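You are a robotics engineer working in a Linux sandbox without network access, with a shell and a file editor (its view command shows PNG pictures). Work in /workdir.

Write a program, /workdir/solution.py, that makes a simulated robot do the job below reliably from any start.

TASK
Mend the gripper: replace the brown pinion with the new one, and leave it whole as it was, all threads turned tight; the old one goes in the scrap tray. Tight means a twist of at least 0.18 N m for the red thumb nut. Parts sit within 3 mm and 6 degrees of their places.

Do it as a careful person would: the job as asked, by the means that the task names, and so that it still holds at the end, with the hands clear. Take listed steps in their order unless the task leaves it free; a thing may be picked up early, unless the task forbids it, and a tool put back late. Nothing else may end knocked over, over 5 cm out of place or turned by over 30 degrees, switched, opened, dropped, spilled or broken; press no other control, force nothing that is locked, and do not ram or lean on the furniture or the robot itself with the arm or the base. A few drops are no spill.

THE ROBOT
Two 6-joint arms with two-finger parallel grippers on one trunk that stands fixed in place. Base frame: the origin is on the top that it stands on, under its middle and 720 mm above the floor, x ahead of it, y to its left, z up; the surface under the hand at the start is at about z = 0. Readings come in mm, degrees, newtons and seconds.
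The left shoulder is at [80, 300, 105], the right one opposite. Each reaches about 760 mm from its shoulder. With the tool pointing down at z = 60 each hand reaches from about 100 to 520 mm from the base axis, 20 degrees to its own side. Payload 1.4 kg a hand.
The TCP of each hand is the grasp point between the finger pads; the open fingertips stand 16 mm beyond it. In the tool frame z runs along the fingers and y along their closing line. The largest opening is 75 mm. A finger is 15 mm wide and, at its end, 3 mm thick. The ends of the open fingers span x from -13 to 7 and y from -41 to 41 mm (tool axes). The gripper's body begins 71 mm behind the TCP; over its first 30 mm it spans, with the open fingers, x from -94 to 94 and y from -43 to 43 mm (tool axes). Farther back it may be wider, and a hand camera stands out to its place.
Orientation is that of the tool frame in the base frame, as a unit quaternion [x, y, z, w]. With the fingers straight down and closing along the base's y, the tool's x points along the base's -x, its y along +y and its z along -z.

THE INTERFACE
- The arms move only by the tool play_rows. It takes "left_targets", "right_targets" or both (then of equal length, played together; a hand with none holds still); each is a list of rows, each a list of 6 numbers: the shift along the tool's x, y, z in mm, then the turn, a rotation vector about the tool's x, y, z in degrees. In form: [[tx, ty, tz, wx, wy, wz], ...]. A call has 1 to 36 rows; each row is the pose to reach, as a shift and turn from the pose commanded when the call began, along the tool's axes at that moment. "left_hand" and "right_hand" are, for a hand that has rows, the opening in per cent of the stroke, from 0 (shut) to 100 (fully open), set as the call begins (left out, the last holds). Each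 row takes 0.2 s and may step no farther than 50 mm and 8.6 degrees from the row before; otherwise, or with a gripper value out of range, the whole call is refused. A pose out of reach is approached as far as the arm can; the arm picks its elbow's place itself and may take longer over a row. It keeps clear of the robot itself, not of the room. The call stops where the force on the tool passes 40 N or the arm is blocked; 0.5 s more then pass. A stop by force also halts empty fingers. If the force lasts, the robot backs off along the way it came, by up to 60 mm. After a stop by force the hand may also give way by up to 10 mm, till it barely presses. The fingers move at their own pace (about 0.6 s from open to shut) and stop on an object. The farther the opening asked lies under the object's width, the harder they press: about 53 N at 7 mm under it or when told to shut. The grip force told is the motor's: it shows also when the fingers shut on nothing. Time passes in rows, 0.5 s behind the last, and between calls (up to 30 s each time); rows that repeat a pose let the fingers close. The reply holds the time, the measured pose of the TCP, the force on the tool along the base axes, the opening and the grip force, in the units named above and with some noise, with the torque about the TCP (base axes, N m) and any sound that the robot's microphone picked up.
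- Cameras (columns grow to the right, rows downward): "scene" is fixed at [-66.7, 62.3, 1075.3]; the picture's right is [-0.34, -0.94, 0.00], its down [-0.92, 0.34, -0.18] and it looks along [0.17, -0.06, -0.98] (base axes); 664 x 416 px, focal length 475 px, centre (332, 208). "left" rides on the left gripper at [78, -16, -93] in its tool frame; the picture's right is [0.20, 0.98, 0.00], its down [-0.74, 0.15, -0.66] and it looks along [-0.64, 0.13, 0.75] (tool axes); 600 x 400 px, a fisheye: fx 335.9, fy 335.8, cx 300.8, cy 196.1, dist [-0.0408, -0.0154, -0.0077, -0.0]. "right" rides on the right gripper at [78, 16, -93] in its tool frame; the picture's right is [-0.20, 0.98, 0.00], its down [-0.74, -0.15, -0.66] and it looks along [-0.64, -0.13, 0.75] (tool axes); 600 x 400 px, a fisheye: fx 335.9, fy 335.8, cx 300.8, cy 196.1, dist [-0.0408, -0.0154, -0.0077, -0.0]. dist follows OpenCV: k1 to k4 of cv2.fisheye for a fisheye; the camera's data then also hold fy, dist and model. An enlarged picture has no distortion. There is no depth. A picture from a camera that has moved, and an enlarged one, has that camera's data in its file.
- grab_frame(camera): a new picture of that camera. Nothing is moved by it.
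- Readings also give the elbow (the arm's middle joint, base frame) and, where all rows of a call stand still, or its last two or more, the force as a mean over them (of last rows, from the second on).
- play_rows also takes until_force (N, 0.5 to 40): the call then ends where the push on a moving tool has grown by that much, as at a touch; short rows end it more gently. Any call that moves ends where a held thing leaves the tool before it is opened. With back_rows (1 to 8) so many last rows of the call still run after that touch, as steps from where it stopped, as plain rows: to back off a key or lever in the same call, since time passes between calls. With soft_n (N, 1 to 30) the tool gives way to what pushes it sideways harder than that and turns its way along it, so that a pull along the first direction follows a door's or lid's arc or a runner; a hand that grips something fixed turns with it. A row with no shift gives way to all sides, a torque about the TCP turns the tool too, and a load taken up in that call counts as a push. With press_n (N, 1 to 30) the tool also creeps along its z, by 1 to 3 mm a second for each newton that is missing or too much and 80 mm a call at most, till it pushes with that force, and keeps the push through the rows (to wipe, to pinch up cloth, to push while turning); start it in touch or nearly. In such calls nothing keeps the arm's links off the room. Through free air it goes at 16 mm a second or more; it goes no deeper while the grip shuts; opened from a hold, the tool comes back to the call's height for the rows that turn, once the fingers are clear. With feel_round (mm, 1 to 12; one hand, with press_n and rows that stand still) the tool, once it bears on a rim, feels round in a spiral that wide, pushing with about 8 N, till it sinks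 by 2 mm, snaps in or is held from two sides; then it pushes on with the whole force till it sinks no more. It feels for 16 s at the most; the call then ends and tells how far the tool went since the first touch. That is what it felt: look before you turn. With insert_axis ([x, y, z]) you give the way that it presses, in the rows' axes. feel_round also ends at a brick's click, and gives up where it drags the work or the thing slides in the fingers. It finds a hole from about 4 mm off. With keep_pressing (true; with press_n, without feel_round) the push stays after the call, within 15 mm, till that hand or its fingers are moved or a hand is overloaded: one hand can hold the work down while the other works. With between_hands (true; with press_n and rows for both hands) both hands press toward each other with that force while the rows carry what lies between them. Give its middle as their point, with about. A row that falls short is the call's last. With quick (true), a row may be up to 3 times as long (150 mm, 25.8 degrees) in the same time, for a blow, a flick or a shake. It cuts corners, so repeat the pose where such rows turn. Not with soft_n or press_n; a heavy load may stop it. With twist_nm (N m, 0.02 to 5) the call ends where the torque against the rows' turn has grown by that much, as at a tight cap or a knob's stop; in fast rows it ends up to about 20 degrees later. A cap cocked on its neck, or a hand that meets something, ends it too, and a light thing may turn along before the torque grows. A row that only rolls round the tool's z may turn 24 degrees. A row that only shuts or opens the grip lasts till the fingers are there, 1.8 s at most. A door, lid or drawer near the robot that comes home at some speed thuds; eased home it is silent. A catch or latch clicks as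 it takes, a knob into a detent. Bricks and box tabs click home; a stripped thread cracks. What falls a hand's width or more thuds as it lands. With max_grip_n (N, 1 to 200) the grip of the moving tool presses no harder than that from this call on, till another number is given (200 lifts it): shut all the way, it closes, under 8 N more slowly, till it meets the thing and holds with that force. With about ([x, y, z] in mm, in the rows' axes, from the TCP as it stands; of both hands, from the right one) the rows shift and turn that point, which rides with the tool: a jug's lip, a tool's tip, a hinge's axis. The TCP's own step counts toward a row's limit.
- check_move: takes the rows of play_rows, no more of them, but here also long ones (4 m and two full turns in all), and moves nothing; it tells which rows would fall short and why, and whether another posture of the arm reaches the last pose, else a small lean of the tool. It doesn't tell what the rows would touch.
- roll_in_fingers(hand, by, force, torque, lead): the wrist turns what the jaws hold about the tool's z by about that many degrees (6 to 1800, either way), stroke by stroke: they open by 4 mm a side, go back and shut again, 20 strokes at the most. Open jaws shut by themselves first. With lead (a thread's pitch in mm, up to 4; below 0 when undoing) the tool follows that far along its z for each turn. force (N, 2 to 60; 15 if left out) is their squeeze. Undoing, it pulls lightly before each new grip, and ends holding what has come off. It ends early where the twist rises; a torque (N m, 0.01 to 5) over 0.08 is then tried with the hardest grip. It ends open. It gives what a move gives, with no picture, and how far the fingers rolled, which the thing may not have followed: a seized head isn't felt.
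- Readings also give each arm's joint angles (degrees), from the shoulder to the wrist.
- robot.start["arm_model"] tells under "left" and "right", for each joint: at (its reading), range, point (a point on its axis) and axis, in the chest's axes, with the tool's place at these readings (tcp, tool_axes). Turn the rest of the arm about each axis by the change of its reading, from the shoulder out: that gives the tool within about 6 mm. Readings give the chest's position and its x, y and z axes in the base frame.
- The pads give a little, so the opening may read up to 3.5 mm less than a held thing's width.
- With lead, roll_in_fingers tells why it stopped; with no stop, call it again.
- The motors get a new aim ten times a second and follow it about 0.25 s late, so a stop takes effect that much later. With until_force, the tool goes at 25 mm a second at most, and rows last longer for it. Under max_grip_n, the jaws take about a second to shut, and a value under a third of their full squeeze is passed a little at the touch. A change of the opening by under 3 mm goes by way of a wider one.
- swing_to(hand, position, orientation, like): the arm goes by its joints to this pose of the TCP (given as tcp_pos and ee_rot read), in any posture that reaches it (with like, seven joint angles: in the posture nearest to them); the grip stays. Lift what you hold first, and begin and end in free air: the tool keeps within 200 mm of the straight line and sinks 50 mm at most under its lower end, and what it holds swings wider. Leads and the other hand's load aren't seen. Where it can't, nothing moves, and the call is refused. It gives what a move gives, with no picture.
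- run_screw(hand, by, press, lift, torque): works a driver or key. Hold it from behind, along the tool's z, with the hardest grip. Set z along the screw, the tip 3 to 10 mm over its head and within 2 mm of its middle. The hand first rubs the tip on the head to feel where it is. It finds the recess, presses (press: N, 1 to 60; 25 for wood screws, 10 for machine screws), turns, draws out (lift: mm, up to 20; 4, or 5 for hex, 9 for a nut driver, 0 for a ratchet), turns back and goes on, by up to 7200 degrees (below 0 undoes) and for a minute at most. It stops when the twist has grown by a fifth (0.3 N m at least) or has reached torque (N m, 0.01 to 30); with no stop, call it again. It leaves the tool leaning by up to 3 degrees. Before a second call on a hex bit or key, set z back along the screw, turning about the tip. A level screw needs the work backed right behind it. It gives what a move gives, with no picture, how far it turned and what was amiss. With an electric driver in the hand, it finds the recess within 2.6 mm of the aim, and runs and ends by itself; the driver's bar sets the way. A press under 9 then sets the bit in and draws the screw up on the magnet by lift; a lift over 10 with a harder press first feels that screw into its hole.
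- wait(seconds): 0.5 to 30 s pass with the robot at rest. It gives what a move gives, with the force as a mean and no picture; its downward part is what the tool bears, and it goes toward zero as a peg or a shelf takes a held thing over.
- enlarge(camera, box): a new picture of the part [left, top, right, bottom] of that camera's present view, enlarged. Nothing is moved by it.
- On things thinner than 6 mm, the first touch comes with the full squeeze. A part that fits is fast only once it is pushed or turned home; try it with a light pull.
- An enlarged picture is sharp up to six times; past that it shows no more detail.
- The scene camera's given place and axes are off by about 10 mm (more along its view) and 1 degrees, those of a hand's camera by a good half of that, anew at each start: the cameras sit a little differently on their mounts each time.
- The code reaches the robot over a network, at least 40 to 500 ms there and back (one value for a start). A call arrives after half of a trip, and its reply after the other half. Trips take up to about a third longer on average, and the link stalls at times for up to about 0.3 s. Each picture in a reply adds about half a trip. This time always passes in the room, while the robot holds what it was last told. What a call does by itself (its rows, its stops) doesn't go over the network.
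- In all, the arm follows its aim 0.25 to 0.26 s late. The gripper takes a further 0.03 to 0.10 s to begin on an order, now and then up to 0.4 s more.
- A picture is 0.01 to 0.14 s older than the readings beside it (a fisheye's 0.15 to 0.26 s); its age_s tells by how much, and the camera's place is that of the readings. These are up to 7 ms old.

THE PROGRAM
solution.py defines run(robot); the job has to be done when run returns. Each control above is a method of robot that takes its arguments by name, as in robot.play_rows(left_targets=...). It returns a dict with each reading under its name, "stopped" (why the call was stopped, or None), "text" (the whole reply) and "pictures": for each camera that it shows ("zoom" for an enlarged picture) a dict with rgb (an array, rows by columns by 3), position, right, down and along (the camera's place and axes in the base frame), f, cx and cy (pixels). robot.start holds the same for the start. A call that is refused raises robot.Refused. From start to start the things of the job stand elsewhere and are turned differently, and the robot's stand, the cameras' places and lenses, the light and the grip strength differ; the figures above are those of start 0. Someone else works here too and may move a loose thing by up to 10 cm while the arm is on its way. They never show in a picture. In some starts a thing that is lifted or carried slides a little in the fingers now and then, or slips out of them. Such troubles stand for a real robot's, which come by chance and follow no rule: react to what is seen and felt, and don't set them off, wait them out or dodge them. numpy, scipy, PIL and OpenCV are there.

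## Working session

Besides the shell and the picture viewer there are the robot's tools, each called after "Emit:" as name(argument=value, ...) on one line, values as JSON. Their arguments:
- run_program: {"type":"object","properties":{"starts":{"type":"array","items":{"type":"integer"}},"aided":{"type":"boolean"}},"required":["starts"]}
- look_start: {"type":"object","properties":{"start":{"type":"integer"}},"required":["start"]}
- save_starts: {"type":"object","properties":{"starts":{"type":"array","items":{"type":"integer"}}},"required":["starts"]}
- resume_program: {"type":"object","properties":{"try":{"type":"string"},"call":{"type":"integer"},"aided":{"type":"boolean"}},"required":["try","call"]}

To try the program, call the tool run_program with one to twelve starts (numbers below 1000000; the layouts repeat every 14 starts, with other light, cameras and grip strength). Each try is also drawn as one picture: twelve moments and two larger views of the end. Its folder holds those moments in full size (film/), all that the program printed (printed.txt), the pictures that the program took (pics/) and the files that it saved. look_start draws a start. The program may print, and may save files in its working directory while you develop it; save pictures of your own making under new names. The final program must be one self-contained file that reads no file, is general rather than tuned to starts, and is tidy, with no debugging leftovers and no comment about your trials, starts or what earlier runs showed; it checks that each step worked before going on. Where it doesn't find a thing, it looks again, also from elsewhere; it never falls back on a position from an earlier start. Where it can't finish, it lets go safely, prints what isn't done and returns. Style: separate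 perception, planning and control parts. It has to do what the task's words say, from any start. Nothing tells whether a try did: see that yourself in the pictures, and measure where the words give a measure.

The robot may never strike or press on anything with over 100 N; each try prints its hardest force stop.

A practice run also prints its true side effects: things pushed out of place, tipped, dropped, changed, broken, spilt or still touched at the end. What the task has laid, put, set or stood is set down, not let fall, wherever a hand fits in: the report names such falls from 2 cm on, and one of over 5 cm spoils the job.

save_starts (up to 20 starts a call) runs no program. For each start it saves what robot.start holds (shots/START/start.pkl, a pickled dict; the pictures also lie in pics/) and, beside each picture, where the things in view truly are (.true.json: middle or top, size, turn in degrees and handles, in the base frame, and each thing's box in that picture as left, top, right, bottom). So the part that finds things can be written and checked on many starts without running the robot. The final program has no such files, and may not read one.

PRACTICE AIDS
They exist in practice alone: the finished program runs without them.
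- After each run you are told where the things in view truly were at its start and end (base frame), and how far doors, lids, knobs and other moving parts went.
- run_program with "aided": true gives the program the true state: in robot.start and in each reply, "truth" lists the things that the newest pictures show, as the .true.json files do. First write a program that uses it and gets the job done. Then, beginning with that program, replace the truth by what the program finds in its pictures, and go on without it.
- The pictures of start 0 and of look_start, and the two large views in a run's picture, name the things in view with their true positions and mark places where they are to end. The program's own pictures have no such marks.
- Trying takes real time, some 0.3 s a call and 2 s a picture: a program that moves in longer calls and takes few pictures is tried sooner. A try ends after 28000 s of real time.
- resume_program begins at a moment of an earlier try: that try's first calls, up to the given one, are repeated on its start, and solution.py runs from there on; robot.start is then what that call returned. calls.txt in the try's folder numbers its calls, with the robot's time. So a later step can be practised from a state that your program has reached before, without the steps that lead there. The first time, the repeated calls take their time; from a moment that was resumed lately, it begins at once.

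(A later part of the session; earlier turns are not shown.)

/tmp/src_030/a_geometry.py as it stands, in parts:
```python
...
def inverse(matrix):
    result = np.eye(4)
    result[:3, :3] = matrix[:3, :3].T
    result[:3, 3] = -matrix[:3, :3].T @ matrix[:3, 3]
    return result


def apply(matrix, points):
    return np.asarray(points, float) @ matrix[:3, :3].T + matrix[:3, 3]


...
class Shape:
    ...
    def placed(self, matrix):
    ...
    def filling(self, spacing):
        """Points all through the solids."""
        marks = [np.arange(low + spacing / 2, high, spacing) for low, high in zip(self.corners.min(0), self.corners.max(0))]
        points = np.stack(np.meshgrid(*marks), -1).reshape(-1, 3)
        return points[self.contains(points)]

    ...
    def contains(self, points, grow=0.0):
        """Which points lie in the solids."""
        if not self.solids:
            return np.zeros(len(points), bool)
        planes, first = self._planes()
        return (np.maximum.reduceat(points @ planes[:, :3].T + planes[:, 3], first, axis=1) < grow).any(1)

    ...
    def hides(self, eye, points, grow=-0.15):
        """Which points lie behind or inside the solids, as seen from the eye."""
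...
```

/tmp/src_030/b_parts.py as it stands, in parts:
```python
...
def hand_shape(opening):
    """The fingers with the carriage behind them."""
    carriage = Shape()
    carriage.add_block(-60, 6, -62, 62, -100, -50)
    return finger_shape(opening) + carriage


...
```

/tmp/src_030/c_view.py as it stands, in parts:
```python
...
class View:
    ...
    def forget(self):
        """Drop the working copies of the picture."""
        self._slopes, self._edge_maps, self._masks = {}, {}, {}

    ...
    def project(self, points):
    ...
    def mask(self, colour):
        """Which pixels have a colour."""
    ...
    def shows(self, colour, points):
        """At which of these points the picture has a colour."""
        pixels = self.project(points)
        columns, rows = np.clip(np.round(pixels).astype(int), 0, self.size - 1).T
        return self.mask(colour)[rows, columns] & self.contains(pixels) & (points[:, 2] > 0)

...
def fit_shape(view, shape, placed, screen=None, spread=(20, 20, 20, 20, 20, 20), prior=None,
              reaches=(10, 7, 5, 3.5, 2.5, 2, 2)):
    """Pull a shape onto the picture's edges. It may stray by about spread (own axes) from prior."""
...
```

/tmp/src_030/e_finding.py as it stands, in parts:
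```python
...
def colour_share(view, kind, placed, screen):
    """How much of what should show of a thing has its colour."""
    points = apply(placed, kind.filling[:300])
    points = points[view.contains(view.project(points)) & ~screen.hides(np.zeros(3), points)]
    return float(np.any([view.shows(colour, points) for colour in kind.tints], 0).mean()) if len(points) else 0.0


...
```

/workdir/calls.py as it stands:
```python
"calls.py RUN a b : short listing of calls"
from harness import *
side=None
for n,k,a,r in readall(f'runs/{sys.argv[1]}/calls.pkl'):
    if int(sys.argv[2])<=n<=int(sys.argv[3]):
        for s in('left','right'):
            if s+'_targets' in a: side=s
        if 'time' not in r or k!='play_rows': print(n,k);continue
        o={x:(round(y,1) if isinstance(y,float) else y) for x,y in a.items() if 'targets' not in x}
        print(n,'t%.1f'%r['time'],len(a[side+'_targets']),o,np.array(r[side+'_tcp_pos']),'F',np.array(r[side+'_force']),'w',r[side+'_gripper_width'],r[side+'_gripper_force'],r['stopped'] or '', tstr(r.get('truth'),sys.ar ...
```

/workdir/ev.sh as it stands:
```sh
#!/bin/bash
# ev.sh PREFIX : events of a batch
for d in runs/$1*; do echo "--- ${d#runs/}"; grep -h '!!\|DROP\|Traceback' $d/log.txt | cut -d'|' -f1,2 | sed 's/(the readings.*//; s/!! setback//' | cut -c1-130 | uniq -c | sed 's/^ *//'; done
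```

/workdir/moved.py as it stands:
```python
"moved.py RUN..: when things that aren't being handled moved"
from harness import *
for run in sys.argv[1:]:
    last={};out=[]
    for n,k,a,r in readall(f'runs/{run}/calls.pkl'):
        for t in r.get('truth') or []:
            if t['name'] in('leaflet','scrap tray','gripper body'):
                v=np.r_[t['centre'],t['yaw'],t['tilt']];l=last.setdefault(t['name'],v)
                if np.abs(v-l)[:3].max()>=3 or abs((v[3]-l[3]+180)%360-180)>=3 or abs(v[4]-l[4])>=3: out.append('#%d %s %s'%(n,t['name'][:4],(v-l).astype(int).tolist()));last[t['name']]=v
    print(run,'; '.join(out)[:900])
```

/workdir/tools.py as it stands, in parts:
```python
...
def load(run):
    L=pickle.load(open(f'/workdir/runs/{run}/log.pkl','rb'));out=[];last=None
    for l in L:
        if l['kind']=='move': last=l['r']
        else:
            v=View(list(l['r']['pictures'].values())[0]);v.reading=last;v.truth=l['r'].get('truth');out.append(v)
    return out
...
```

```bash
cd /workdir; ./ev.sh 030; python moved.py $(cd runs; ls -d 030*) 2>&1 | cut -c1-700; cat tr.py show.py
```

```text
--- 030_start53
--- 030_start54
3  put in the thumb nut | the arm stopped (out of reach) 
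--- 030_start55
1    DROP ('cover', 'out') (0.05, 0, 0, 0) [282.83 194.04 113.02]
1  take out the cover | practice drop 
1    DROP ('jaw', 'in') (0.5, 0, 0, 0) [169.69 406.96  98.17]
1  put in the jaw | practice drop 
--- 030_start56
1    DROP ('thumb nut', 'out') (0.5, 0, 0, 0) [ 236.21 -164.83  130.64]
1  take out the thumb nut | practice drop 
1  put in the cover | the arm stopped (stopped in row 3 (right hand): the held thing left the tool; the commanded pose is now the me
--- 030_start57
1    DROP ('cover', 'out') (0.4, 0, 0, 0) [223.8  150.29 118.62]
1  take out the cover | practice drop 
1    DROP ('jaw', 'in') (1, 0, 0, 0) [117.97  93.14 116.48]
1  put in the jaw | practice drop 
1    DROP ('thumb nut', 'in') (1, 0, 0, 0) [240.01 303.2  106.32]
1  put in the thumb nut | practice drop 
11  put in the thumb nut | the thumb nut is nowhere to be seen 
1 Traceback (most recent call last):
--- 030_start58
1    DROP ('jaw', 'out') (0.3, 0, 0, 0) [  60.08 -582.95  122.76]
1  take out the jaw | practice drop 
2  pick up the jaw, which lies astray | the jaw can't be pinned down 
1    DROP ('brown pinion', 'out') (0.3, 0, 0, 0) [  70.37 -504.2    94.06]
1  take the brown pinion to the tray | practice drop 
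1    DROP ('cover', 'in') (0.6, 0, 0, 10) [ 241.01 -339.52   72.87]
1  put in the cover | practice drop 
--- 030_start59
1    DROP ('cover', 'out') (0.2, 0, 0, 0) [ 237.29 -377.37  117.73]
1  take out the cover | practice drop 
1    DROP ('new pinion', 'in') (0.9, 0, 0, 0) [  89.68 -475.89   87.06]
1  put in the new pinion | practice drop 
6  put in the cover | the cover is nowhere to be seen 
1 Traceback (most recent call last):
--- 030_start60
1    DROP ('thumb nut', 'out') (0.1, 0, 0, 0) [ 198.77 -404.57  132.04]
1  take out the thumb nut | practice drop 
1    DROP ('jaw', 'out') (0.05, 0, 0, 0) [ 235.61 -331.66  145.75]
1  take out the jaw | practice drop 
1  pick up the jaw, which lies astray | the jaw is nowhere to be seen 
1    DROP ('cover', 'in') (1, 0, 0, 0) [ 217.49 -175.1   108.65]
1  put in the cover | practice drop 
--- 030_start61
--- 030_start65
--- 030_start79
--- 030_start93
030_start53 #104 grip [2, 2, 0, 3, 0]
030_start54 #60 grip [3, 1, 2, 1, 5]; #61 grip [-3, -1, -2, 0, -5]; #123 grip [2, 2, 0, 3, 0]; #159 grip [3, 3, 0, 4, 0]; #168 grip [2, 2, 0, 3, 0]; #182 grip [1, 2, 0, 3, 0]; #197 grip [1, 2, 0, 3, 0]; #222 grip [1, 3, 0, 3, 0]
030_start55 #101 grip [1, 2, 0, 3, 0]; #110 grip [1, 2, 0, 3, 0]; #753 grip [1, 1, 0, 3, 0]; #823 grip [0, 1, 0, -3, 0]
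030_start56 #235 grip [-3, 3, 0, 5, 0]; #756 grip [1, -3, 0, -1, 0]; #767 grip [1, -1, 0, -3, 0]
030_start57 
030_start58 #97 grip [1, 1, 0, 3, 0]; #114 grip [2, 2, 0, 3, 0]; #119 grip [4, 2, 0, 4, 0]; #376 scra [-2, -3, 0, 0, 0]
030_start59 
030_start60 #760 grip [1, 0, 0, 3, 0]
030_start61 #770 grip [-1, 3, 0, -3, 0]
030_start65 #266 grip [-2, 3, 0, 3, 0]
030_start79 #260 grip [-2, 1, 0, 3, 0]; #266 grip [-2, 2, 0, 3, 0]; #831 grip [0, 1, 0, 3, 0]
030_start93 #781 grip [2, 3, 0, 0, 0]
"tr.py RUN a b pattern: log lines between two calls"
import sys,re
a,b=int(sys.argv[2]),int(sys.argv[3]);n=0;keep=sys.argv[4] if len(sys.argv)>4 else 'xxx'
for l in open(f'runs/{sys.argv[1]}/log.txt'):
    m=re.match(r'\s*(?:== )?#(\d+)',l);n=int(m[1]) if m else n
    if a<=n<=b and not re.search('check_move|surprise',l):
        parts=re.split(r'(?:; |\| | )(?=(?:body|pini|jaw|cove|nut|tray) -?\d+,)',l.rstrip())
        print((parts[0]+' '+'; '.join(p for p in parts[1:] if re.match(keep,p)))[:210])
"show.py RUN n1 n2 ... : overlays of the traced views at these call numbers (a-b for ranges)"
from harness import *
from tools import *
import k_job
want=set()
for a in sys.argv[2:]:
    lo,_,hi=a.partition('-');want|=set(range(int(lo),int(hi or lo)+1))
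by={}
with open(f'runs/{sys.argv[1]}/views.pkl','rb') as f:
    while True:
        try: d=pickle.load(f)
        except EOFError: break
        if d['n'] in want: by.setdefault(d['n'],[]).append(d)
ims=[];size=600 if len(by)<=2 else 400 if len(by)<=9 else 300
for n,L in by.items():
    im=overlay(L[0]['view'],[i for d in L for i in d['items']],hand_shape(L[0]['w']).placed(inverse(L[0]['mount'])),gain=1.4) if 0 else overlay(L[0]['view'],[i for d in L for i in d['items']],k_job.hand_shape(L[0]['w']).placed(inverse(L[0]['mount'])),gain=1.4,scale=size/600 if 0 else 1)
    k=size/max(im.shape[:2]);im=cv2.resize(im,None,fx=k,fy=k,interpolation=cv2.INTER_AREA);cv2.putText(im,'%d %s'%(n,L[0]['kind']),(4,14),0,.45,(255,255,0),1);ims.append(im)
sheet(ims,'/tmp/m.png',1200//size)
```

```bash
cd /workdir && grep '==\|!!' runs/030_start59/log.txt | cut -c1-60 | tail -16; n=$(grep '== .*put in the cover' runs/030_start59/log.txt | head -1 | sed 's/== #\([0-9]*\).*/\1/'); python tr.py 030_start59 $n $((n+75)) cove | grep -v "route" | head -90
```

```text
== #610 t935 real1635 cpu95 mem217 put in the cover | body 2
!! setback put in the cover | the cover is nowhere to be see
== #681 t1062 real1845 cpu117 mem227 put in the cover | body
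== #697 t1098 real1887 cpu120 mem227 put in the cover | body
!! setback put in the cover | the cover is nowhere to be see
== #767 t1224 real2067 cpu144 mem227 put in the cover | body
== #783 t1259 real2111 cpu147 mem227 put in the cover | body
!! setback put in the cover | the cover is nowhere to be see
== #843 t1366 real2280 cpu169 mem228 put in the cover | body
== #854 t1391 real2312 cpu171 mem228 put in the cover | body
!! setback put in the cover | the cover is nowhere to be see
== #922 t1506 real2501 cpu192 mem228 put in the cover | body
== #938 t1541 real2544 cpu194 mem228 put in the cover | body
!! setback put in the cover | the cover is nowhere to be see
== #999 t1650 real2728 cpu218 mem228 put in the cover | body
== #1010 t1675 real2759 cpu220 mem228 put in the cover | bod
  #510 track s0.75 n635 [-0.53 -0.37 -0.11 -0.06  0.12  0.04] 
  #510 fitted jaw s0.86 n114 [-0.32  0.03 -0.01 -0.17  0.06  0.06] 
== #510 t754 real1375 cpu73 mem217 put in the cover  cove 298,-339,8 y-53
  #536 fingers s0.94 n151 
  #539 fingers s0.73 n212 
  #541 close cover s0.31 n385 [ 31.3  -30.73   0.02  -1.51   0.32  -3.55] 
   traces 0.02 [ 295. -340.] 
   merit 0.05 colour 0.07 
   spot cover 0.33 s0.33 n73 g1.00 [ 179.47 -459.32    3.16] 
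   spot cover 0.47 s0.47 n91 g1.00 [ 292.76 -395.99    1.69] 
   spot cover 0.47 s0.47 n92 g1.00 [ 293.39 -402.57   -1.78] 
   spot cover 0.45 s0.45 n90 g1.00 [ 310.2  -419.36    3.39] 
   traces 0.32 [ 515. -520.] 
   spot cover 0.49 s0.49 n89 g1.00 [ 292.85 -403.45   -1.55] 
   spot cover 0.50 s0.50 n89 g1.00 [ 292.81 -403.45   -1.47] 
   spot cover 0.49 s0.49 n91 g1.00 [ 294.38 -406.13   -3.41] 
   traces 0.33 [ 515. -520.] 
   spot cover 0.49 s0.49 n89 g1.00 [ 293.21 -404.65   -2.1 ] 
   spot cover 0.46 s0.46 n93 g1.00 [ 292.61 -405.1     0.66] 
   spot cover 0.48 s0.48 n89 g1.00 [ 292.28 -402.46   -0.93] 
   spot cover 0.19 s0.27 n17 g0.56 [ -2.28 -90.69   0.05] 
   traces 0.00 [ -400. -1000.] 
   traces 0.00 [ -400. -1000.] 
   traces 0.06 [ 220. -110.] 
   traces 0.00 [ -400. -1000.] 
   traces 0.00 [ -400. -1000.] 
   traces 0.23 [215. -60.] 
  #564 close cover s0.15 n384 [ 30.45 -11.24   0.61   0.86   0.09  11.27] 
   traces 0.00 [ -400. -1000.] 
   merit 0.01 colour 0.02 
   spot cover 0.21 s0.21 n24 g1.00 [348.86  81.12  -0.37] 
   spot cover 0.42 s0.46 n98 g0.73 [ 45.12 359.96  -4.43] 
   spot cover 0.25 s0.25 n23 g1.00 [165.84 -75.99  -0.01] 
   spot cover 0.00 s0.00 n0 g0.77 [  28.63 -305.68   -0.  ] 
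   spot cover 0.08 s0.10 n48 g1.00 [ 177.78 -282.53    2.65] 
   spot cover 0.30 s0.51 n24 g1.00 [ 285.98 -493.67    0.84] 
   spot cover 0.27 s0.58 n20 g1.00 [ 283.4  -487.48   -0.34] 
   spot cover 0.30 s0.37 n53 g0.65 [   1.74 -475.97    2.81] 
   spot cover 0.47 s0.47 n41 g1.00 [ 232.78 -561.68    1.89] 
   spot cover 0.39 s0.39 n67 g1.00 [ 278.04 -372.95    0.5 ] 
   spot cover 0.54 s0.54 n61 g1.00 [ 272.04 -407.58    1.92] 
   spot cover 0.49 s0.49 n64 g1.00 [ 255.1  -422.31   -3.87] 
   spot cover 0.52 s0.52 n64 g1.00 [ 273.38 -411.26    0.55] 
   traces 0.00 [ -400. -1000.] 
   traces 0.21 [160. -70.] 
   traces 0.00 [ -400. -1000.] 
   traces 0.00 [ -400. -1000.] 
   traces 0.35 [ 485. -530.] 
   traces 0.35 [ 475. -510.] 
```

```bash
cd /workdir && grep '==\|!!' runs/030_start59/log.txt | cut -c1-60 | head -16; n=$(grep '!! .*take out the cover' -A1 runs/030_start59/log.txt | grep '==' | head -1 | sed 's/== #\([0-9]*\).*/\1/'); python tr.py 030_start59 $n $((n+22)) cove | head -30; python tr.py 030_start59 510 536 cove | head -30
```

```text
== #0 t0 real0 cpu0 mem115 find the gripper, the new pinion 
== #33 t52 real114 cpu14 mem191 make room round the gripper 
== #44 t74 real156 cpu15 mem191 lay the new pinion ready | b
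== #48 t74 real160 cpu16 mem191 take out the thumb nut | bod
== #135 t245 real527 cpu25 mem191 take out the thumb nut | b
== #219 t413 real868 cpu33 mem191 take out the cover | body 
!! setback take out the cover | practice drop | body 231,-35
== #245 t444 real920 cpu36 mem191 take out the cover | body 
== #258 t457 real943 cpu45 mem217 take out the jaw | body 23
== #287 t501 real1003 cpu48 mem217 take out the jaw | body 2
== #316 t538 real1055 cpu51 mem217 take the brown pinion to 
== #349 t579 real1115 cpu54 mem217 put in the new pinion | b
!! setback put in the new pinion | practice drop | body 231,
== #383 t608 real1155 cpu57 mem217 put in the new pinion | b
== #391 t617 real1165 cpu58 mem217 put in the new pinion | b
== #421 t653 real1216 cpu62 mem217 put in the jaw | body 231
== #245 t444 real920 cpu36 mem191 take out the cover  cove 298,-339,8 y-53
  #255 close gripper s0.72 n795 [ 1.    0.6   0.87  0.39 -0.22  0.02] 
   merit 0.72 colour 0.54 
  #258 close cover s0.24 n47 [ 21.27  -0.26   0.83  -0.04  -0.26 -10.71] 
   traces 0.11 [ 285. -295.] 
  #258 anyhow cover s0.89 n142 [ 20.67  59.73  -0.65   0.32  -0.03 -15.81] 
   merit 0.72 colour 0.62 
   found cover [ 289.91 -342.57   -0.38] tilt 0 off seat [ 27.43  62.14 -45.59   0.03   0.11   2.46] cove 298,-339,8 y-53
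== #258 t457 real943 cpu45 mem217 take out the jaw  cove 298,-339,8 y-53
  #261 close gripper s0.74 n686 [-0.97  0.17 -0.59  0.22  0.28 -0.09] 
   merit 0.74 colour 0.54 
  #261 fitted jaw s0.90 n98 [-0.11 -0.41  0.01 -0.12  0.1  -0.48] 
   close_on [ 0.47  0.27  0.21  0.15 -0.32 -0.08] 
  #510 track s0.75 n635 [-0.53 -0.37 -0.11 -0.06  0.12  0.04] 
  #510 fitted jaw s0.86 n114 [-0.32  0.03 -0.01 -0.17  0.06  0.06] 
== #510 t754 real1375 cpu73 mem217 put in the cover  cove 298,-339,8 y-53
  #536 fingers s0.94 n151 
```

```bash
cd /workdir && n=$(grep '== .*put in the cover' runs/030_start56/log.txt | head -1 | sed 's/== #\([0-9]*\).*/\1/'); python tr.py 030_start56 $n $((n+45)) cove | head -40; python calls.py 030_start56 $((n+6)) $((n+22)) "slotted cover" | cut -c1-200
```

```text
  #512 track s0.75 n626 [-0.31 -0.06  0.09 -0.    0.06 -0.05] 
  #512 fitted jaw s0.85 n113 [-0.27 -0.47  0.   -0.13  0.09 -0.31] 
== #512 t783 real1352 cpu78 mem222 put in the cover  cove 243,-343,8 y-12
   pick cover tilt 0 lean 0 slant 0 width 45 [ 0.   0.  24.5] 
  #517 close cover s0.74 n493 [-0.13 -0.65 -0.62 -0.38  0.02  0.12] 
   merit 0.71 colour 0.43 
   close_on [ 0.02 -0.1  -0.1  -0.02 -0.2  -0.09] 
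  #522 held cover s0.76 n446 [-0.14 -0.09 -0.12 -0.27  0.08 -0.03] 
   #524 play_rows stopped in row 3 (right hand): the held thing left the tool; the commanded pose is now the measured one ['stopped in row 3 (right hand): the held thing left the tool; the commanded pose is now
!! setback put in the cover | the arm stopped (stopped in row 3 (right hand): the held thing left the tool; the commanded pose is now the measured one)  cove 246,-345,8 y-12
== #524 t796 real1369 cpu79 mem222 put in the cover  cove 246,-345,8 y-12
  #532 close cover s0.71 n383 [ 1.5  -1.29 -0.24  0.03  0.17 -0.08] 
   traces 0.14 [ 200. -330.] 
   merit 0.49 colour 0.31 
   spot cover 0.33 s0.33 n145 g1.00 [ 224.02 -168.77   -1.09] 
   spot cover 0.77 s0.77 n181 g1.00 [ 246.53 -341.29   -0.57] 
   spot cover 0.43 s0.43 n182 g1.00 [ 247.26 -337.71   -0.73] 
   spot cover 0.77 s0.77 n182 g1.00 [ 246.54 -341.3    -0.6 ] 
   traces 0.16 [ 205. -330.] 
  #536 close cover s0.71 n366 [ 0.75 -0.69 -0.13 -0.02 -0.05 -0.12] 
   traces 0.07 [ 195. -340.] 
   merit 0.25 colour 0.16 
  #539 close cover s0.51 n378 [ 30.12  -9.46   0.08  -0.12   0.04 -11.78] 
   traces 0.15 [ 205. -325.] 
   merit 0.44 colour 0.38 
   spot cover 0.83 s0.83 n116 g1.00 [ 248.81 -342.24   -0.55] 
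   spot cover 0.46 s0.46 n132 g1.00 [ 249.38 -345.85   -2.85] 
   spot cover 0.45 s0.45 n116 g1.00 [ 249.14 -338.58   -0.16] 
   traces 0.08 [ 215. -340.] 
  #545 close cover s0.69 n376 [-1.37  0.22  0.5   0.12 -0.09 -0.07] 
   traces 0.07 [ 195. -335.] 
   merit 0.25 colour 0.16 
   spot cover 0.22 s0.22 n119 g0.81 [  68.64 -178.11   -2.24] 
   spot cover 0.22 s0.28 n112 g0.65 [  38.09 -296.23    3.31] 
   spot cover 0.79 s0.79 n178 g1.00 [ 247.46 -343.19    0.36] 
   spot cover 0.79 s0.79 n178 g1.00 [ 247.5  -343.08    0.14] 
   spot cover 0.79 s0.79 n178 g1.00 [ 247.44 -343.22    0.42] 
   traces 0.23 [ 220. -335.] 
  #551 close cover s0.78 n395 [ 27.22  -6.3   -0.2    0.1   -0.13 -11.87] 
   merit 0.78 colour 0.49 
518 t789.4 4 {} [ 240.9 -344.    41.1] F [0.1 0.8 1. ] w 53.9 0.0  cove 243,-343,8 y-12
519 t791.0 5 {} [ 241.4 -344.    25.8] F [ 0.1 -0.5  0.7] w 53.9 0.1  cove 243,-343,8 y-12
520 t792.4 4 {'max_grip_n': 40, 'right_hand': 0.0} [ 241.3 -343.6   25.3] F [-2.3  0.5 -0.3] w 45.6 36.6  cove 243,-343,8 y-12
521 t794.0 5 {} [ 242.2 -343.4   43.4] F [ 0.4 -0.2 -4.5] w 45.6 37.0  cove 244,-343,26 y-12
522 enlarge
523 check_move
524 t796.5 3 {} [ 243.4 -343.5   89.3] F [ 0.3 -1.1  1. ] w 3.2 0.1 stopped in row 3 (right hand): the held thing left the tool; the commanded pose is now the measured one cove 246,-345,8 y-12
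525 t797.9 4 {'max_grip_n': 40, 'right_hand': 0.0} [ 243.3 -343.5   89.4] F [ 0.3 -0.1  0.3] w 0.0 0.3  cove 246,-345,8 y-12
526 t798.9 2 {} [ 243.3 -343.5   89.4] F [-0.2 -0.8  0.1] w 0.0 1.3  cove 246,-345,8 y-12
527 t800.4 5 {} [ 243.3 -344.1  100.8] F [-0.5  1.4 -2.7] w 0.0 0.9  cove 246,-345,8 y-12
528 check_move
529 t801.5 2 {} [ 243.2 -342.6  125.1] F [-1.9  0.2 -3.4] w 0.0 0.8  cove 246,-345,8 y-12
530 check_move
531 t802.9 3 {'right_hand': 86.7} [ 194.5 -333.5  126.8] F [ 1.6 -1.5  1.6] w 65.4 0.0  cove 246,-345,8 y-12
532 enlarge
533 grab_frame
534 check_move
```

```bash
cd /workdir && grep '==\|!!\|sweep .*bearing' runs/030_start54/log.txt | grep -v '  #' | cut -c1-110; grep 'play_rows' runs/030_start54/log.txt | cut -c1-220
```

```text
== #0 t0 real0 cpu1 mem115 find the gripper, the new pinion and the tray | body 179,201,31 y-80; pini 119,66,5
== #53 t110 real224 cpu28 mem198 make room round the gripper | body 179,201,31 y-80; pini 119,66,5 y21; jaw 18
== #64 t136 real271 cpu30 mem198 lay the new pinion ready | body 179,201,31 y-79; pini 119,66,5 y21; jaw 188,2
== #92 t175 real333 cpu34 mem198 take out the thumb nut | body 179,201,31 y-79; pini 127,68,5 y31; jaw 188,215
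   sweep -20.20887569420012 83.79112430579988 bearing -21
== #247 t467 real932 cpu49 mem198 take out the thumb nut | body 189,215,31 y-59; pini 127,68,5 y31; jaw 191,23
   sweep -157.16077951783686 74.83922048216314 bearing -41
== #333 t657 real1245 cpu58 mem198 take out the cover | body 189,214,31 y-59; pini 127,68,5 y31; jaw 192,231,5
== #368 t717 real1320 cpu62 mem198 take out the jaw | body 189,214,31 y-59; pini 127,68,5 y31; jaw 192,231,52 
== #401 t772 real1397 cpu65 mem208 take out the jaw | body 189,214,31 y-59; pini 127,68,5 y31; jaw 192,231,52 
== #430 t816 real1457 cpu67 mem208 take the brown pinion to the tray | body 189,214,31 y-59; pini 127,68,5 y31
== #461 t863 real1528 cpu73 mem218 put in the new pinion | body 189,214,31 y-59; pini 127,68,5 y31; jaw 100,14
== #493 t915 real1616 cpu76 mem218 put in the jaw | body 189,214,31 y-59; pini 189,215,33 y121; jaw 100,140,24
== #531 t970 real1721 cpu80 mem218 put in the jaw | body 189,214,31 y-59; pini 189,214,33 y121; jaw 192,231,52
== #566 t1021 real1824 cpu85 mem218 put in the cover | body 189,214,31 y-59; pini 189,215,33 y119; jaw 192,231
== #607 t1092 real1942 cpu91 mem218 put in the thumb nut | body 189,214,31 y-59; pini 189,215,33 y119; jaw 192
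   sweep -156.84325972116625 75.15674027883377 bearing -41
== #740 t1339 real2528 cpu102 mem218 put in the thumb nut | body 189,214,31 y-60; pini 189,214,33 y118; jaw 19
   sweep -17.356985634998054 78.64301436500195 bearing -21
!! setback put in the thumb nut | the arm stopped (out of reach) | body 189,214,31 y-60; pini 189,214,33 y118;
== #898 t1619 real3166 cpu113 mem218 put in the thumb nut | body 189,214,31 y-60; pini 189,214,33 y118; jaw 19
== #909 t1633 real3190 cpu115 mem218 put in the thumb nut | body 189,214,31 y-60; pini 189,214,33 y118; jaw 19
   sweep -16.168281401858195 79.8317185981418 bearing -21
!! setback put in the thumb nut | the arm stopped (out of reach) | body 189,214,31 y-60; pini 189,214,33 y118;
== #935 t1669 real3293 cpu118 mem218 put in the thumb nut | body 189,214,31 y-60; pini 189,214,33 y118; jaw 19
== #946 t1682 real3315 cpu119 mem218 put in the thumb nut | body 189,214,31 y-60; pini 189,214,33 y118; jaw 19
   sweep -16.454770275354928 79.54522972464507 bearing -21
!! setback put in the thumb nut | the arm stopped (out of reach) | body 189,214,31 y-60; pini 189,214,33 y118;
== #971 t1716 real3413 cpu122 mem218 put in the thumb nut | body 189,214,31 y-60; pini 189,214,33 y118; jaw 19
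== #982 t1730 real3437 cpu124 mem218 put in the thumb nut | body 189,214,31 y-60; pini 189,214,33 y118; jaw 19
   sweep -19.126661271539973 76.87333872846003 bearing -21
   #898 play_rows None ["left hand out of reach, approached as far as the arm can: row 1 (row 1: the arm would meet the robot's body; short by 15.0 mm and 3.0 degrees)"]
   #935 play_rows None ["left hand out of reach, approached as far as the arm can: row 1 (row 1: the arm would meet the robot's body; short by 7.0 mm and 1.0 degrees)"]
   #971 play_rows None ["left hand out of reach, approached as far as the arm can: row 1 (row 1: the arm would meet the robot's body; short by 9.0 mm and 2.0 degrees)"]
```

```bash
cd /workdir && python tr.py 030_start54 53 92 body | head -40; python calls.py 030_start54 53 66 "gripper body" | cut -c1-200; python show.py 030_start56 517 532 536 545
```

```text
  #53 close gripper s0.76 n843 [ 0.14 -0.01 -0.61 -0.09 -0.22  0.14] 
   merit 0.76 colour 0.75 
cal [ -2.98  -0.14  -0.07  -0.     0.44  -0.42   0.26  -1.13   0.     0.33   0.03   0.15   2.09   2.37  -3.34  -0.62  -0.22   0.04 180.   199.33  99.91] friction [0.23 0.32 0.39 0.28 0.27 0.3 ] 
   leaflet 1.06 395.0 385.0 -14.0 
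   spot scrap tray 0.09 s0.40 n11 g1.00 [250.63 412.74   0.97] 
   spot scrap tray 0.59 s0.72 n45 g1.00 [241.16 421.43  -6.98] 
   spot scrap tray 0.98 s0.98 n42 g1.00 [239.43 421.83  -9.35] 
   spot scrap tray 0.84 s0.84 n64 g1.00 [237.08 419.7   -8.41] 
   spot scrap tray 0.90 s0.90 n62 g1.00 [234.74 417.3   -5.  ] 
   spot new pinion 0.74 s0.74 n42 g1.00 [119.4   64.86   1.02] 
   spot new pinion 0.28 s0.28 n41 g1.00 [196.8  157.74   0.94] 
   spot new pinion 0.79 s0.79 n37 g1.00 [119.26  61.53   2.21] 
   spot new pinion 0.67 s0.67 n37 g1.00 [121.32  68.73  -0.42] 
   spot new pinion 0.53 s0.53 n33 g1.00 [202.43 128.41   0.58] 
   leaflet 1.06 395.0 385.0 -14.0 
== #53 t110 real224 cpu28 mem198 make room round the gripper  body 179,201,31 y-80
  #56 close gripper s0.82 n960 [-0.54  0.15  0.02 -0.05  0.26 -0.17] 
   merit 0.82 colour 0.64 
   close_on [ 0.32 -0.04  0.84 -0.21 -0.08 -0.03] 
== #64 t136 real271 cpu30 mem198 lay the new pinion ready  body 179,201,31 y-79
   pick new pinion tilt 0 lean 0 slant 0 width 34 [ 0.    0.   15.85] 
  #70 close new pinion s0.82 n415 [ 1.96 -1.34  0.26  0.2   0.29 29.98] 
   merit 0.82 colour 0.96 
   pick new pinion tilt 0 lean 0 slant 0 width 34 [-0.   -0.   15.85] 
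  #73 close new pinion s0.82 n412 [0.06 0.18 0.14 0.11 0.03 0.01] 
   merit 0.82 colour 0.96 
   close_on [ 0.02 -0.11 -0.38  0.11 -0.03 -0.07] 
  #78 held new pinion s0.70 n530 [ 0.07 -0.14  0.04  0.16 -0.02  0.14] 
   parking new pinion [125.  65.] yaw -149 cost 104 stance 0 lean 0 
  #81 held new pinion s0.73 n526 [ 0.01  0.04 -0.06  0.01 -0.    0.  ] 
   touch at -0.4 doubt 1.3 [0.3 0.6 5. ] 
  #92 close new pinion s0.81 n428 [-0.41 -0.73  0.28  0.17 -0.12 -0.18] 
   merit 0.81 colour 0.96 
== #92 t175 real333 cpu34 mem198 take out the thumb nut  body 179,201,31 y-79
53 enlarge
54 check_move
55 t119.1 16 {'left_hand': 72.0} [180.4 203.1 105.8] F [ 1.7 -1.3  2.1] w 54.0 0.1  body 179,201,31 y-80
56 enlarge
57 t122.4 3 {} [182.7 201.3  87.9] F [-0.8 -1.   2.5] w 54.0 0.2  body 179,201,31 y-80
58 t124.5 6 {} [181.2 201.5  70.6] F [0.5 0.8 1.7] w 54.0 0.1  body 179,201,31 y-80
59 t126.6 4 {'max_grip_n': 40, 'left_hand': 0.0} [181.1 201.1  70.5] F [1.5 1.2 0.2] w 45.6 34.3  body 179,201,31 y-80
60 t129.7 11 {} [188.9 202.4  72. ] F [-7.5  1.7  1.5] w 45.6 34.2  body 182,202,33 y-79 t5
61 t131.4 4 {'max_grip_n': 40, 'left_hand': 76.8} [187.9 202.2  71.9] F [ 1.  -0.4 -0.2] w 57.6 0.0  body 179,201,31 y-79
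62 t132.9 3 {} [187.7 201.5  76.6] F [ 0.1  0.2 -2.1] w 57.6 0.0  body 179,201,31 y-79
63 t134.8 5 {} [189.4 201.   88.1] F [-0.7  0.2 -3.3] w 57.6 0.1  body 179,201,31 y-79
64 t136.1 2 {} [190.4 200.8 106. ] F [-0.8 -0.6 -1.6] w 57.6 0.1  body 179,201,31 y-79
65 check_move
66 check_move
```

View /tmp/m.png

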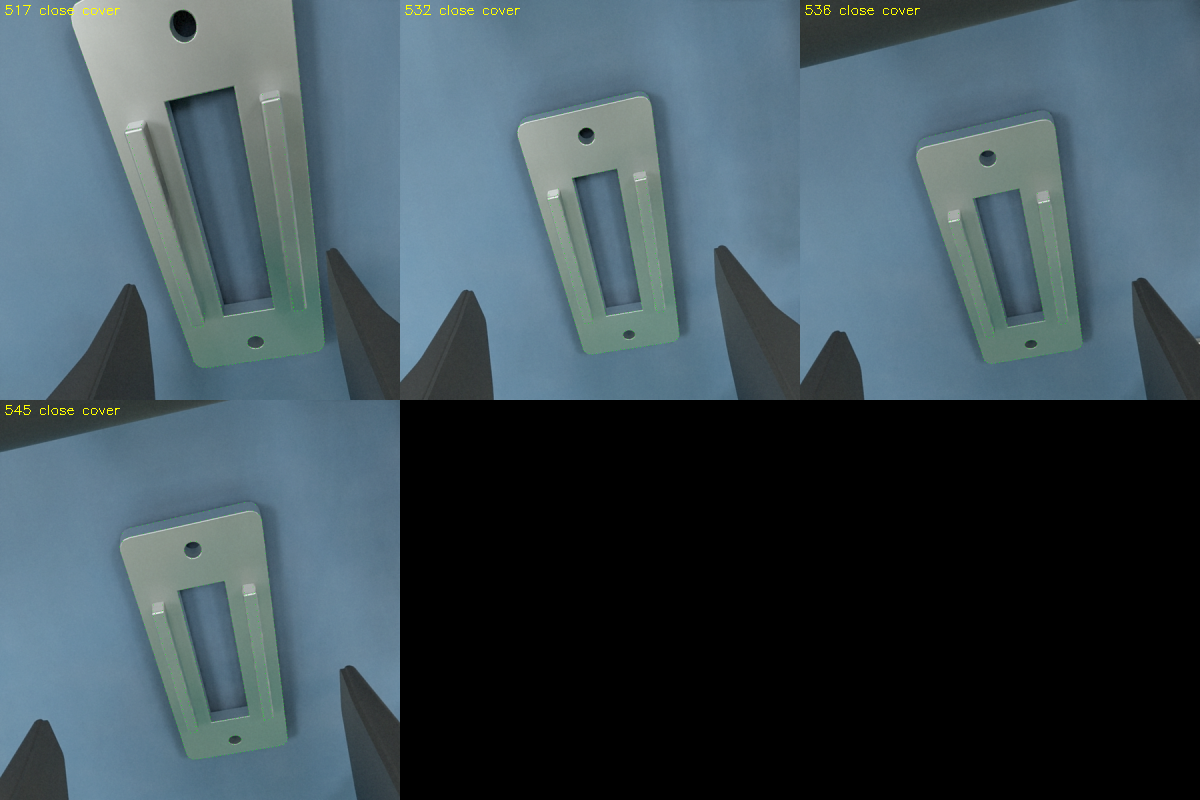

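```bash
cd /workdir; for d in runs/0[123]*; do [ -f $d/log.txt ] && awk -v d=$d '/== .*make room/{a=$0;f=1;c=0;next} f&&/close_on/{c=1} f&&/^==/{if(c){match(a,/body [^;]*/);x=substr(a,RSTART,RLENGTH);match($0,/body [^;]*/);print d,x,"->",substr($0,RSTART,RLENGTH)};f=0}' $d/log.txt; done; cat > t36.py <<'EOF'
"colour statistics of the cover"
from harness import *
from k_job import *
import glob
rows=[]
for run in sorted(glob.glob('runs/027*')+glob.glob('runs/030*')):
    with open(run+'/views.pkl','rb') as f:
        while True:
            try: d=pickle.load(f)
            except EOFError: break
            if d['kind']!='close cover' : continue
            v=d['view'];v.forget();shape,pl=d['items'][0]
            fit=fit_shape(v,shape,pl,None,reaches=(2,))
            if fit.score<0.62: continue
            scr=hand_shape(d['w']).placed(inverse(d['mount']))
            p=apply(pl,COVER.filling[:300]);p=p[v.contains(v.project(p))&~scr.hides(np.zeros(3),p)]
            c,r=np.round(v.project(p)).astype(int).T;rgb=cv2.GaussianBlur(v.rgb.astype(np.float32),(0,0),.8)[r,c]+4
            a,b=np.log(rgb[:,0]/rgb[:,1]),np.log(rgb[:,2]/rgb[:,1])
            bm=v.mask('bench');B=np.median(v.rgb[bm].astype(float)+4,0)
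            rows.append((colour_share(v,COVER,fit.placed,scr),*np.percentile(a,(5,50,95)),*np.percentile(b,(5,50,95)),np.median(rgb.mean(1)),np.log(B[0]/B[1]),np.log(B[2]/B[1]),v.shows('bench',p).mean(),int(run[-2:]),d['n']))
rows.sort();print(len(rows));print(np.array(rows[:16]));print(np.array(rows[-3:]))
EOF
python t36.py
```

```text
runs/024_start26 body 179,201,31 y-80 -> body 179,201,31 y-79
runs/025_start14 body 198,-205,31 y-2 -> body 198,-205,31 y-2
runs/025_start17 body 231,-352,31 y-56 -> body 231,-352,31 y-56
runs/025_start40 body 179,201,31 y-80 -> body 179,201,31 y-79
runs/026_start28 body 198,-205,31 y-2 -> body 198,-205,31 y-2
runs/026_start31 body 231,-352,31 y-56 -> body 231,-352,31 y-56
runs/027_start42 body 198,-205,31 y-2 -> body 198,-205,31 y-2
runs/027_start45 body 231,-352,31 y-56 -> body 231,-352,31 y-56
runs/030_start54 body 179,201,31 y-80 -> body 179,201,31 y-79
runs/030_start56 body 198,-205,31 y-2 -> body 198,-205,31 y-2
runs/030_start59 body 231,-352,31 y-56 -> body 231,-352,31 y-56
61
[[  0.16  -0.4   -0.28  -0.11  -0.12  -0.1    0.12  89.4   -0.35   0.21   0.05  56.   536.  ]
 [  0.16  -0.39  -0.27  -0.11  -0.12  -0.09   0.12  95.19  -0.36   0.2    0.06  56.   545.  ]
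 [  0.31  -0.36  -0.24  -0.07  -0.11  -0.09   0.08 106.05  -0.34   0.2    0.04  56.   532.  ]
 [  0.42  -0.42  -0.2   -0.05  -0.09  -0.04   0.1  103.19  -0.35   0.22   0.07  50.   266.  ]
 [  0.43  -0.52  -0.21  -0.04  -0.12  -0.07   0.1   86.79  -0.35   0.21   0.06  56.   517.  ]
 [  0.44  -0.39  -0.19  -0.05  -0.09  -0.04   0.13  96.35  -0.36   0.22   0.06  50.   486.  ]
 [  0.44  -0.5   -0.21  -0.04  -0.11  -0.07   0.1   89.83  -0.34   0.21   0.06  56.   307.  ]
 [  0.44  -0.46  -0.2   -0.04  -0.11  -0.07   0.13  90.35  -0.34   0.2    0.07  56.   593.  ]
 [  0.49  -0.32  -0.16  -0.06  -0.13  -0.09  -0.01 101.47  -0.35   0.2    0.01  56.   551.  ]
 [  0.59  -0.35  -0.09   0.02  -0.16  -0.11   0.09  99.01  -0.26   0.16   0.05  55.   297.  ]
 [  0.6   -0.37  -0.08   0.03  -0.16  -0.11   0.07  98.03  -0.27   0.15   0.05  55.   646.  ]
 [  0.65  -0.23  -0.13   0.21  -2.02  -0.07   0.05 105.11  -0.33   0.2    0.01  59.   938.  ]
 [  0.65  -0.23  -0.13   0.21  -1.93  -0.07   0.05 105.53  -0.33   0.21   0.01  59.   610.  ]
 [  0.66  -0.31  -0.07   0.03  -0.12  -0.07   0.11 119.67  -0.26   0.19   0.06  47.   258.  ]
 [  0.67  -0.31  -0.06   0.03  -0.12  -0.07   0.11 119.38  -0.27   0.18   0.07  47.   563.  ]
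 [  0.71  -0.3   -0.08  -0.01  -0.09  -0.04   0.14 121.53  -0.34   0.22   0.07  41.   473.  ]]
[[  0.97  -0.14  -0.06  -0.03  -0.05  -0.01   0.02 159.59  -0.33   0.23   0.01  58.   272.  ]
 [  0.97  -0.06  -0.01   0.    -0.07   0.01   0.05 191.53  -0.29   0.22   0.    43.   489.  ]
 [  0.97  -0.07  -0.01   0.    -0.07   0.01   0.05 181.49  -0.31   0.22   0.    43.   269.  ]]
```

```bash
cd /workdir && python tr.py 030_start54 880 1016 'body|nut' | grep 'press\|==\|!!\|hold\|fitted\|stroke' | sed 's/j6 lead//' | cut -c1-215 | tail -70
```

```text
   hold [-0.61 -0.08  0.32  0.05  0.05 -0.  ] 
   press -4 twist -0.01  0.44 [-5.4  5.  22.1] [0.23, 0.29, 0.04] [-0.93  0.45  0.78  0.11 -0.08] body 189,214,31 y-60; nut 160,264,70 y-127; nut 217,164,69 y-137
   press -7 twist 0.01  0.68 [-5.1  5.2 21. ] [0.34, 0.06, 0.06] [-1.01  0.44  0.77  0.15 -0.16] body 189,214,31 y-60; nut 160,264,70 y-130; nut 217,164,69 y-137
   press -19 twist -0.01  0.79 [-5.   7.9 22.5] [0.05, 0.3, 0.04] [-1.21  0.55  1.    0.29 -0.04] body 189,214,31 y-60; nut 160,264,70 y-142; nut 217,164,69 y-137
   press -31 twist 0.06  1.16 [-4.7  9.2 22.7] [-0.16, 0.06, 0.11] [-1.15  0.52  1.32  0.22 -0.06] body 189,214,31 y-60; nut 160,264,70 y-154; nut 217,164,69 y-137
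   press -43 twist 0.05  1.46 [-6.   8.4 20.5] [-0.18, -0.25, 0.1] [-1.31  0.76  1.59  0.21 -0.32] body 189,214,31 y-60; nut 160,264,70 y-166; nut 217,164,69 y-137
   press -55 twist 0.00  1.34 [-6.   6.2 21.1] [0.33, 0.12, 0.05] [-1.32  0.84  1.71  0.3   0.05] body 189,214,31 y-60; nut 160,264,70 y-178; nut 217,164,69 y-137
   press -67 twist 0.03  1.32 [-7.5  6.3 21.4] [0.09, -0.28, 0.08] [-1.46  1.07  1.8   0.33  0.04] body 189,214,31 y-60; nut 160,264,70 y170; nut 217,164,69 y-137
   press -79 twist 0.10  1.18 [-6.6 10.6 20.9] [-0.28, -0.11, 0.15] [-1.56  1.31  1.94  0.34  0.08] body 189,214,31 y-60; nut 160,264,70 y158; nut 217,164,69 y-137
   press -91 twist 0.08  0.91 [-6.7  6.6 19.7] [0.32, -0.13, 0.13] [-1.48  1.46  1.92  0.5   0.25] body 189,214,31 y-60; nut 160,264,70 y147; nut 217,164,69 y-137
   press -103 twist 0.22  0.40 [-1.3  7.1 23.1] [0.45, 1.02, 0.27] [-1.41  1.7   2.19  0.49  0.27] body 189,214,31 y-60; nut 160,264,70 y135; nut 217,164,69 y-137
!! setback put in the thumb nut | the arm stopped (out of reach)  body 189,214,31 y-60; nut 160,264,70 y135; nut 217,164,69 y-137
== #898 t1619 real3166 cpu113 mem218 put in the thumb nut  body 189,214,31 y-60; nut 160,264,70 y135; nut 217,164,69 y-137
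== #909 t1633 real3190 cpu115 mem218 put in the thumb nut  body 189,214,31 y-60; nut 160,264,70 y135; nut 217,164,69 y-137
  #913 fitted thumb nut s0.91 n90 [ 0.19 -0.16 -0.13  0.29  0.39 14.85] 
   hold [-0.66 -0.87 -0.27 -0.2   0.12  0.  ] 
   press -4 twist 0.05  1.03 [-6.3  5.2 20.4] [0.17, -0.05, 0.1] [-0.76  0.46  1.25  0.26 -0.49] body 189,214,31 y-60; nut 160,264,70 y133; nut 217,164,69 y-137
   press -7 twist 0.03  0.27 [-5.   8.8 22.8] [-0.11, 0.04, 0.08] [-0.92  0.6   1.24  0.25 -0.36] body 189,214,31 y-60; nut 160,264,70 y131; nut 217,164,69 y-137
   press -19 twist 0.00  0.98 [-5.7  5.3 21.8] [0.22, 0.16, 0.05] [-1.05  0.54  1.32  0.37 -0.27] body 189,214,31 y-60; nut 160,264,70 y118; nut 217,164,69 y-137
   press -31 twist -0.02  1.26 [-6.6  6.6 20.7] [0.25, 0.0, 0.03] [-1.2   0.72  1.41  0.4  -0.28] body 189,214,31 y-60; nut 160,264,70 y106; nut 217,164,69 y-137
   press -43 twist 0.01  1.52 [-6.   4.9 19.3] [0.13, -0.05, 0.06] [-1.38  0.97  1.55  0.46 -0.2 ] body 189,214,31 y-60; nut 160,264,70 y94; nut 217,164,69 y-137
   press -55 twist 0.02  1.28 [-4.9  8.9 19.6] [-0.2, -0.01, 0.07] [-1.57  1.06  1.79  0.3  -0.06] body 189,214,31 y-60; nut 160,264,69 y83; nut 217,164,69 y-137
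   press -67 twist -0.02  1.41 [-5.7  7.4 21.3] [0.18, -0.05, 0.03] [-1.71  1.28  1.93  0.58 -0.12] body 189,214,31 y-60; nut 160,264,69 y71; nut 217,163,69 y-137
   press -79 twist 0.03  1.08 [-4.6  9.4 20.7] [-0.2, 0.09, 0.08] [-1.66  1.75  1.99  0.49  0.06] body 189,214,31 y-60; nut 160,264,69 y59; nut 217,163,69 y-137
   press -91 twist -0.05  0.86 [-4.7  8.  19.9] [0.29, 0.09, 0.0] [-1.55  1.82  1.99  0.54  0.2 ] body 189,214,31 y-60; nut 160,264,69 y47; nut 217,163,69 y-137
   press -103 twist 0.03  0.60 [-3.2  9.3 22.1] [-0.23, 0.05, 0.08] [-1.37  2.13  2.18  0.49  0.2 ] body 189,214,31 y-60; nut 160,264,69 y35; nut 217,163,69 y-137
!! setback put in the thumb nut | the arm stopped (out of reach)  body 189,214,31 y-60; nut 160,264,69 y35; nut 217,163,69 y-137
== #935 t1669 real3293 cpu118 mem218 put in the thumb nut  body 189,214,31 y-60; nut 160,264,69 y35; nut 217,163,69 y-137
== #946 t1682 real3315 cpu119 mem218 put in the thumb nut  body 189,214,31 y-60; nut 160,264,69 y35; nut 217,163,69 y-137
  #950 fitted thumb nut s0.92 n86 [ 0.25 -0.08 -0.11  0.2   0.48  4.91] 
   hold [-0.31 -0.02 -0.05 -0.07  0.21  0.  ] 
   press -4 twist 0.03  0.69 [-7.2  5.  22.6] [0.25, -0.2, 0.08] [-0.86  0.44  1.41  0.11 -0.32] body 189,214,31 y-60; nut 160,264,69 y32; nut 217,163,69 y-137
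   press -7 twist 0.06  0.60 [-8.3  8.5 21.8] [-0.03, -0.29, 0.11] [-0.93  0.59  1.39 -0.02 -0.34] body 189,214,31 y-60; nut 160,264,69 y28; nut 217,163,69 y-137
   press -19 twist 0.06  0.68 [-5.9  7.6 20.9] [0.04, -0.2, 0.11] [-1.13  0.6   1.44  0.05 -0.21] body 189,214,31 y-60; nut 160,264,69 y17; nut 217,163,69 y-137
   press -31 twist 0.03  0.95 [-6.7  7.2 21.1] [-0.05, 0.02, 0.08] [-1.15  0.76  1.61  0.11 -0.17] body 189,214,31 y-60; nut 160,264,69 y5; nut 217,163,69 y-137
   press -43 twist 0.01  1.36 [-3.6  9.2 22.6] [-0.22, 0.1, 0.06] [-1.23  0.84  1.68  0.09 -0.17] body 189,214,31 y-60; nut 160,264,69 y-8; nut 217,163,69 y-137
   press -55 twist 0.06  1.30 [-7.8  6.  19.5] [0.14, -0.17, 0.11] [-1.39  1.11  1.65  0.14 -0.04] body 189,214,31 y-60; nut 160,264,69 y-19; nut 217,163,69 y-137
   press -67 twist 0.09  1.29 [-5.4  9.5 21.4] [-0.33, 0.03, 0.14] [-1.45  1.26  1.95  0.09 -0.01] body 189,214,31 y-60; nut 160,264,69 y-32; nut 217,163,69 y-137
   press -79 twist 0.05  0.96 [-5.8  9.2 20.8] [-0.26, 0.07, 0.1] [-1.41  1.48  2.    0.19 -0.02] body 189,214,31 y-60; nut 160,264,69 y-43; nut 217,163,69 y-137
   press -91 twist -0.02  0.71 [-4.9  7.2 19.6] [0.34, -0.02, 0.03] [-1.37  1.62  1.99  0.44 -0.  ] body 189,214,31 y-60; nut 160,264,69 y-55; nut 218,163,69 y-137
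   press -103 twist 0.01  0.67 [-3.   8.7 21.7] [-0.24, 0.04, 0.06] [-1.33  1.77  2.2   0.44 -0.04] body 189,214,31 y-60; nut 160,264,69 y-67; nut 218,163,69 y-137
!! setback put in the thumb nut | the arm stopped (out of reach)  body 189,214,31 y-60; nut 160,264,69 y-67; nut 218,163,69 y-137
== #971 t1716 real3413 cpu122 mem218 put in the thumb nut  body 189,214,31 y-60; nut 160,264,69 y-67; nut 218,163,69 y-137
== #982 t1730 real3437 cpu124 mem218 put in the thumb nut  body 189,214,31 y-60; nut 160,264,69 y-67; nut 218,163,69 y-137
  #988 fitted thumb nut s0.93 n87 [ 0.13 -0.03 -0.03  0.14  0.22 -7.07] 
   hold [-0.44  0.09 -0.55 -0.52  0.4   0.  ] 
   press -4 twist 0.05  1.52 [-6.7  6.  20.7] [0.08, -0.19, 0.09] [-0.74  0.64  1.05  0.23 -0.22] body 189,214,31 y-60; nut 160,264,69 y-71; nut 218,163,69 y-137
   press -7 twist 0.05  1.47 [-6.8  6.5 20.9] [0.09, -0.18, 0.09] [-0.84  0.75  0.99  0.31 -0.24] body 189,214,31 y-60; nut 160,264,69 y-75; nut 218,163,69 y-137
   press -19 twist 0.12  1.38 [-5.5  6.4 21.6] [0.27, -0.01, 0.16] [-0.76  0.8   1.15  0.2  -0.02] body 189,214,31 y-60; nut 160,264,69 y-87; nut 218,163,69 y-137
   press -31 twist 0.10  1.33 [-7.1 10.1 20.9] [-0.31, -0.19, 0.14] [-1.26  0.78  1.29  0.19 -0.21] body 189,214,31 y-60; nut 160,264,69 y-98; nut 218,163,69 y-137
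   press -43 twist 0.17  0.89 [-5.8  7.2 21.2] [0.22, 0.03, 0.21] [-1.26  0.76  1.37  0.29 -0.08] body 189,214,31 y-60; nut 160,264,69 y-109; nut 218,163,69 y-137
   press -46 twist 0.24  0.55 [-4.8  8.5 22.4] [-0.05, 0.12, 0.28] [-1.18  0.85  1.3   0.2  -0.07] body 189,214,31 y-60; nut 160,264,69 y-113; nut 218,163,69 y-137
   press -50 twist 0.25  0.44 [-6.2  7.  21. ] [0.3, 0.05, 0.29] [-1.33  0.81  1.42  0.25 -0.01] body 189,214,31 y-60; nut 160,264,69 y-116; nut 218,163,69 y-137
   press -54 twist 0.35  -0.11 [-4.2  8.3 20.5] [0.21, 0.18, 0.39] [-1.27  0.84  1.47  0.24  0.05] body 189,214,31 y-60; nut 160,264,69 y-119; nut 218,163,69 y-137
   press -57 twist 0.44  -0.18 [-5.3  7.3 20.7] [0.07, 0.04, 0.48] [-1.37  1.08  1.5   0.08  0.01] body 189,214,31 y-60; nut 160,264,69 y-122; nut 218,163,69 y-137
  #1014 fitted thumb nut s0.90 n83 [ 0.24 -0.1  -0.63  0.31  0.43 27.89] 
```

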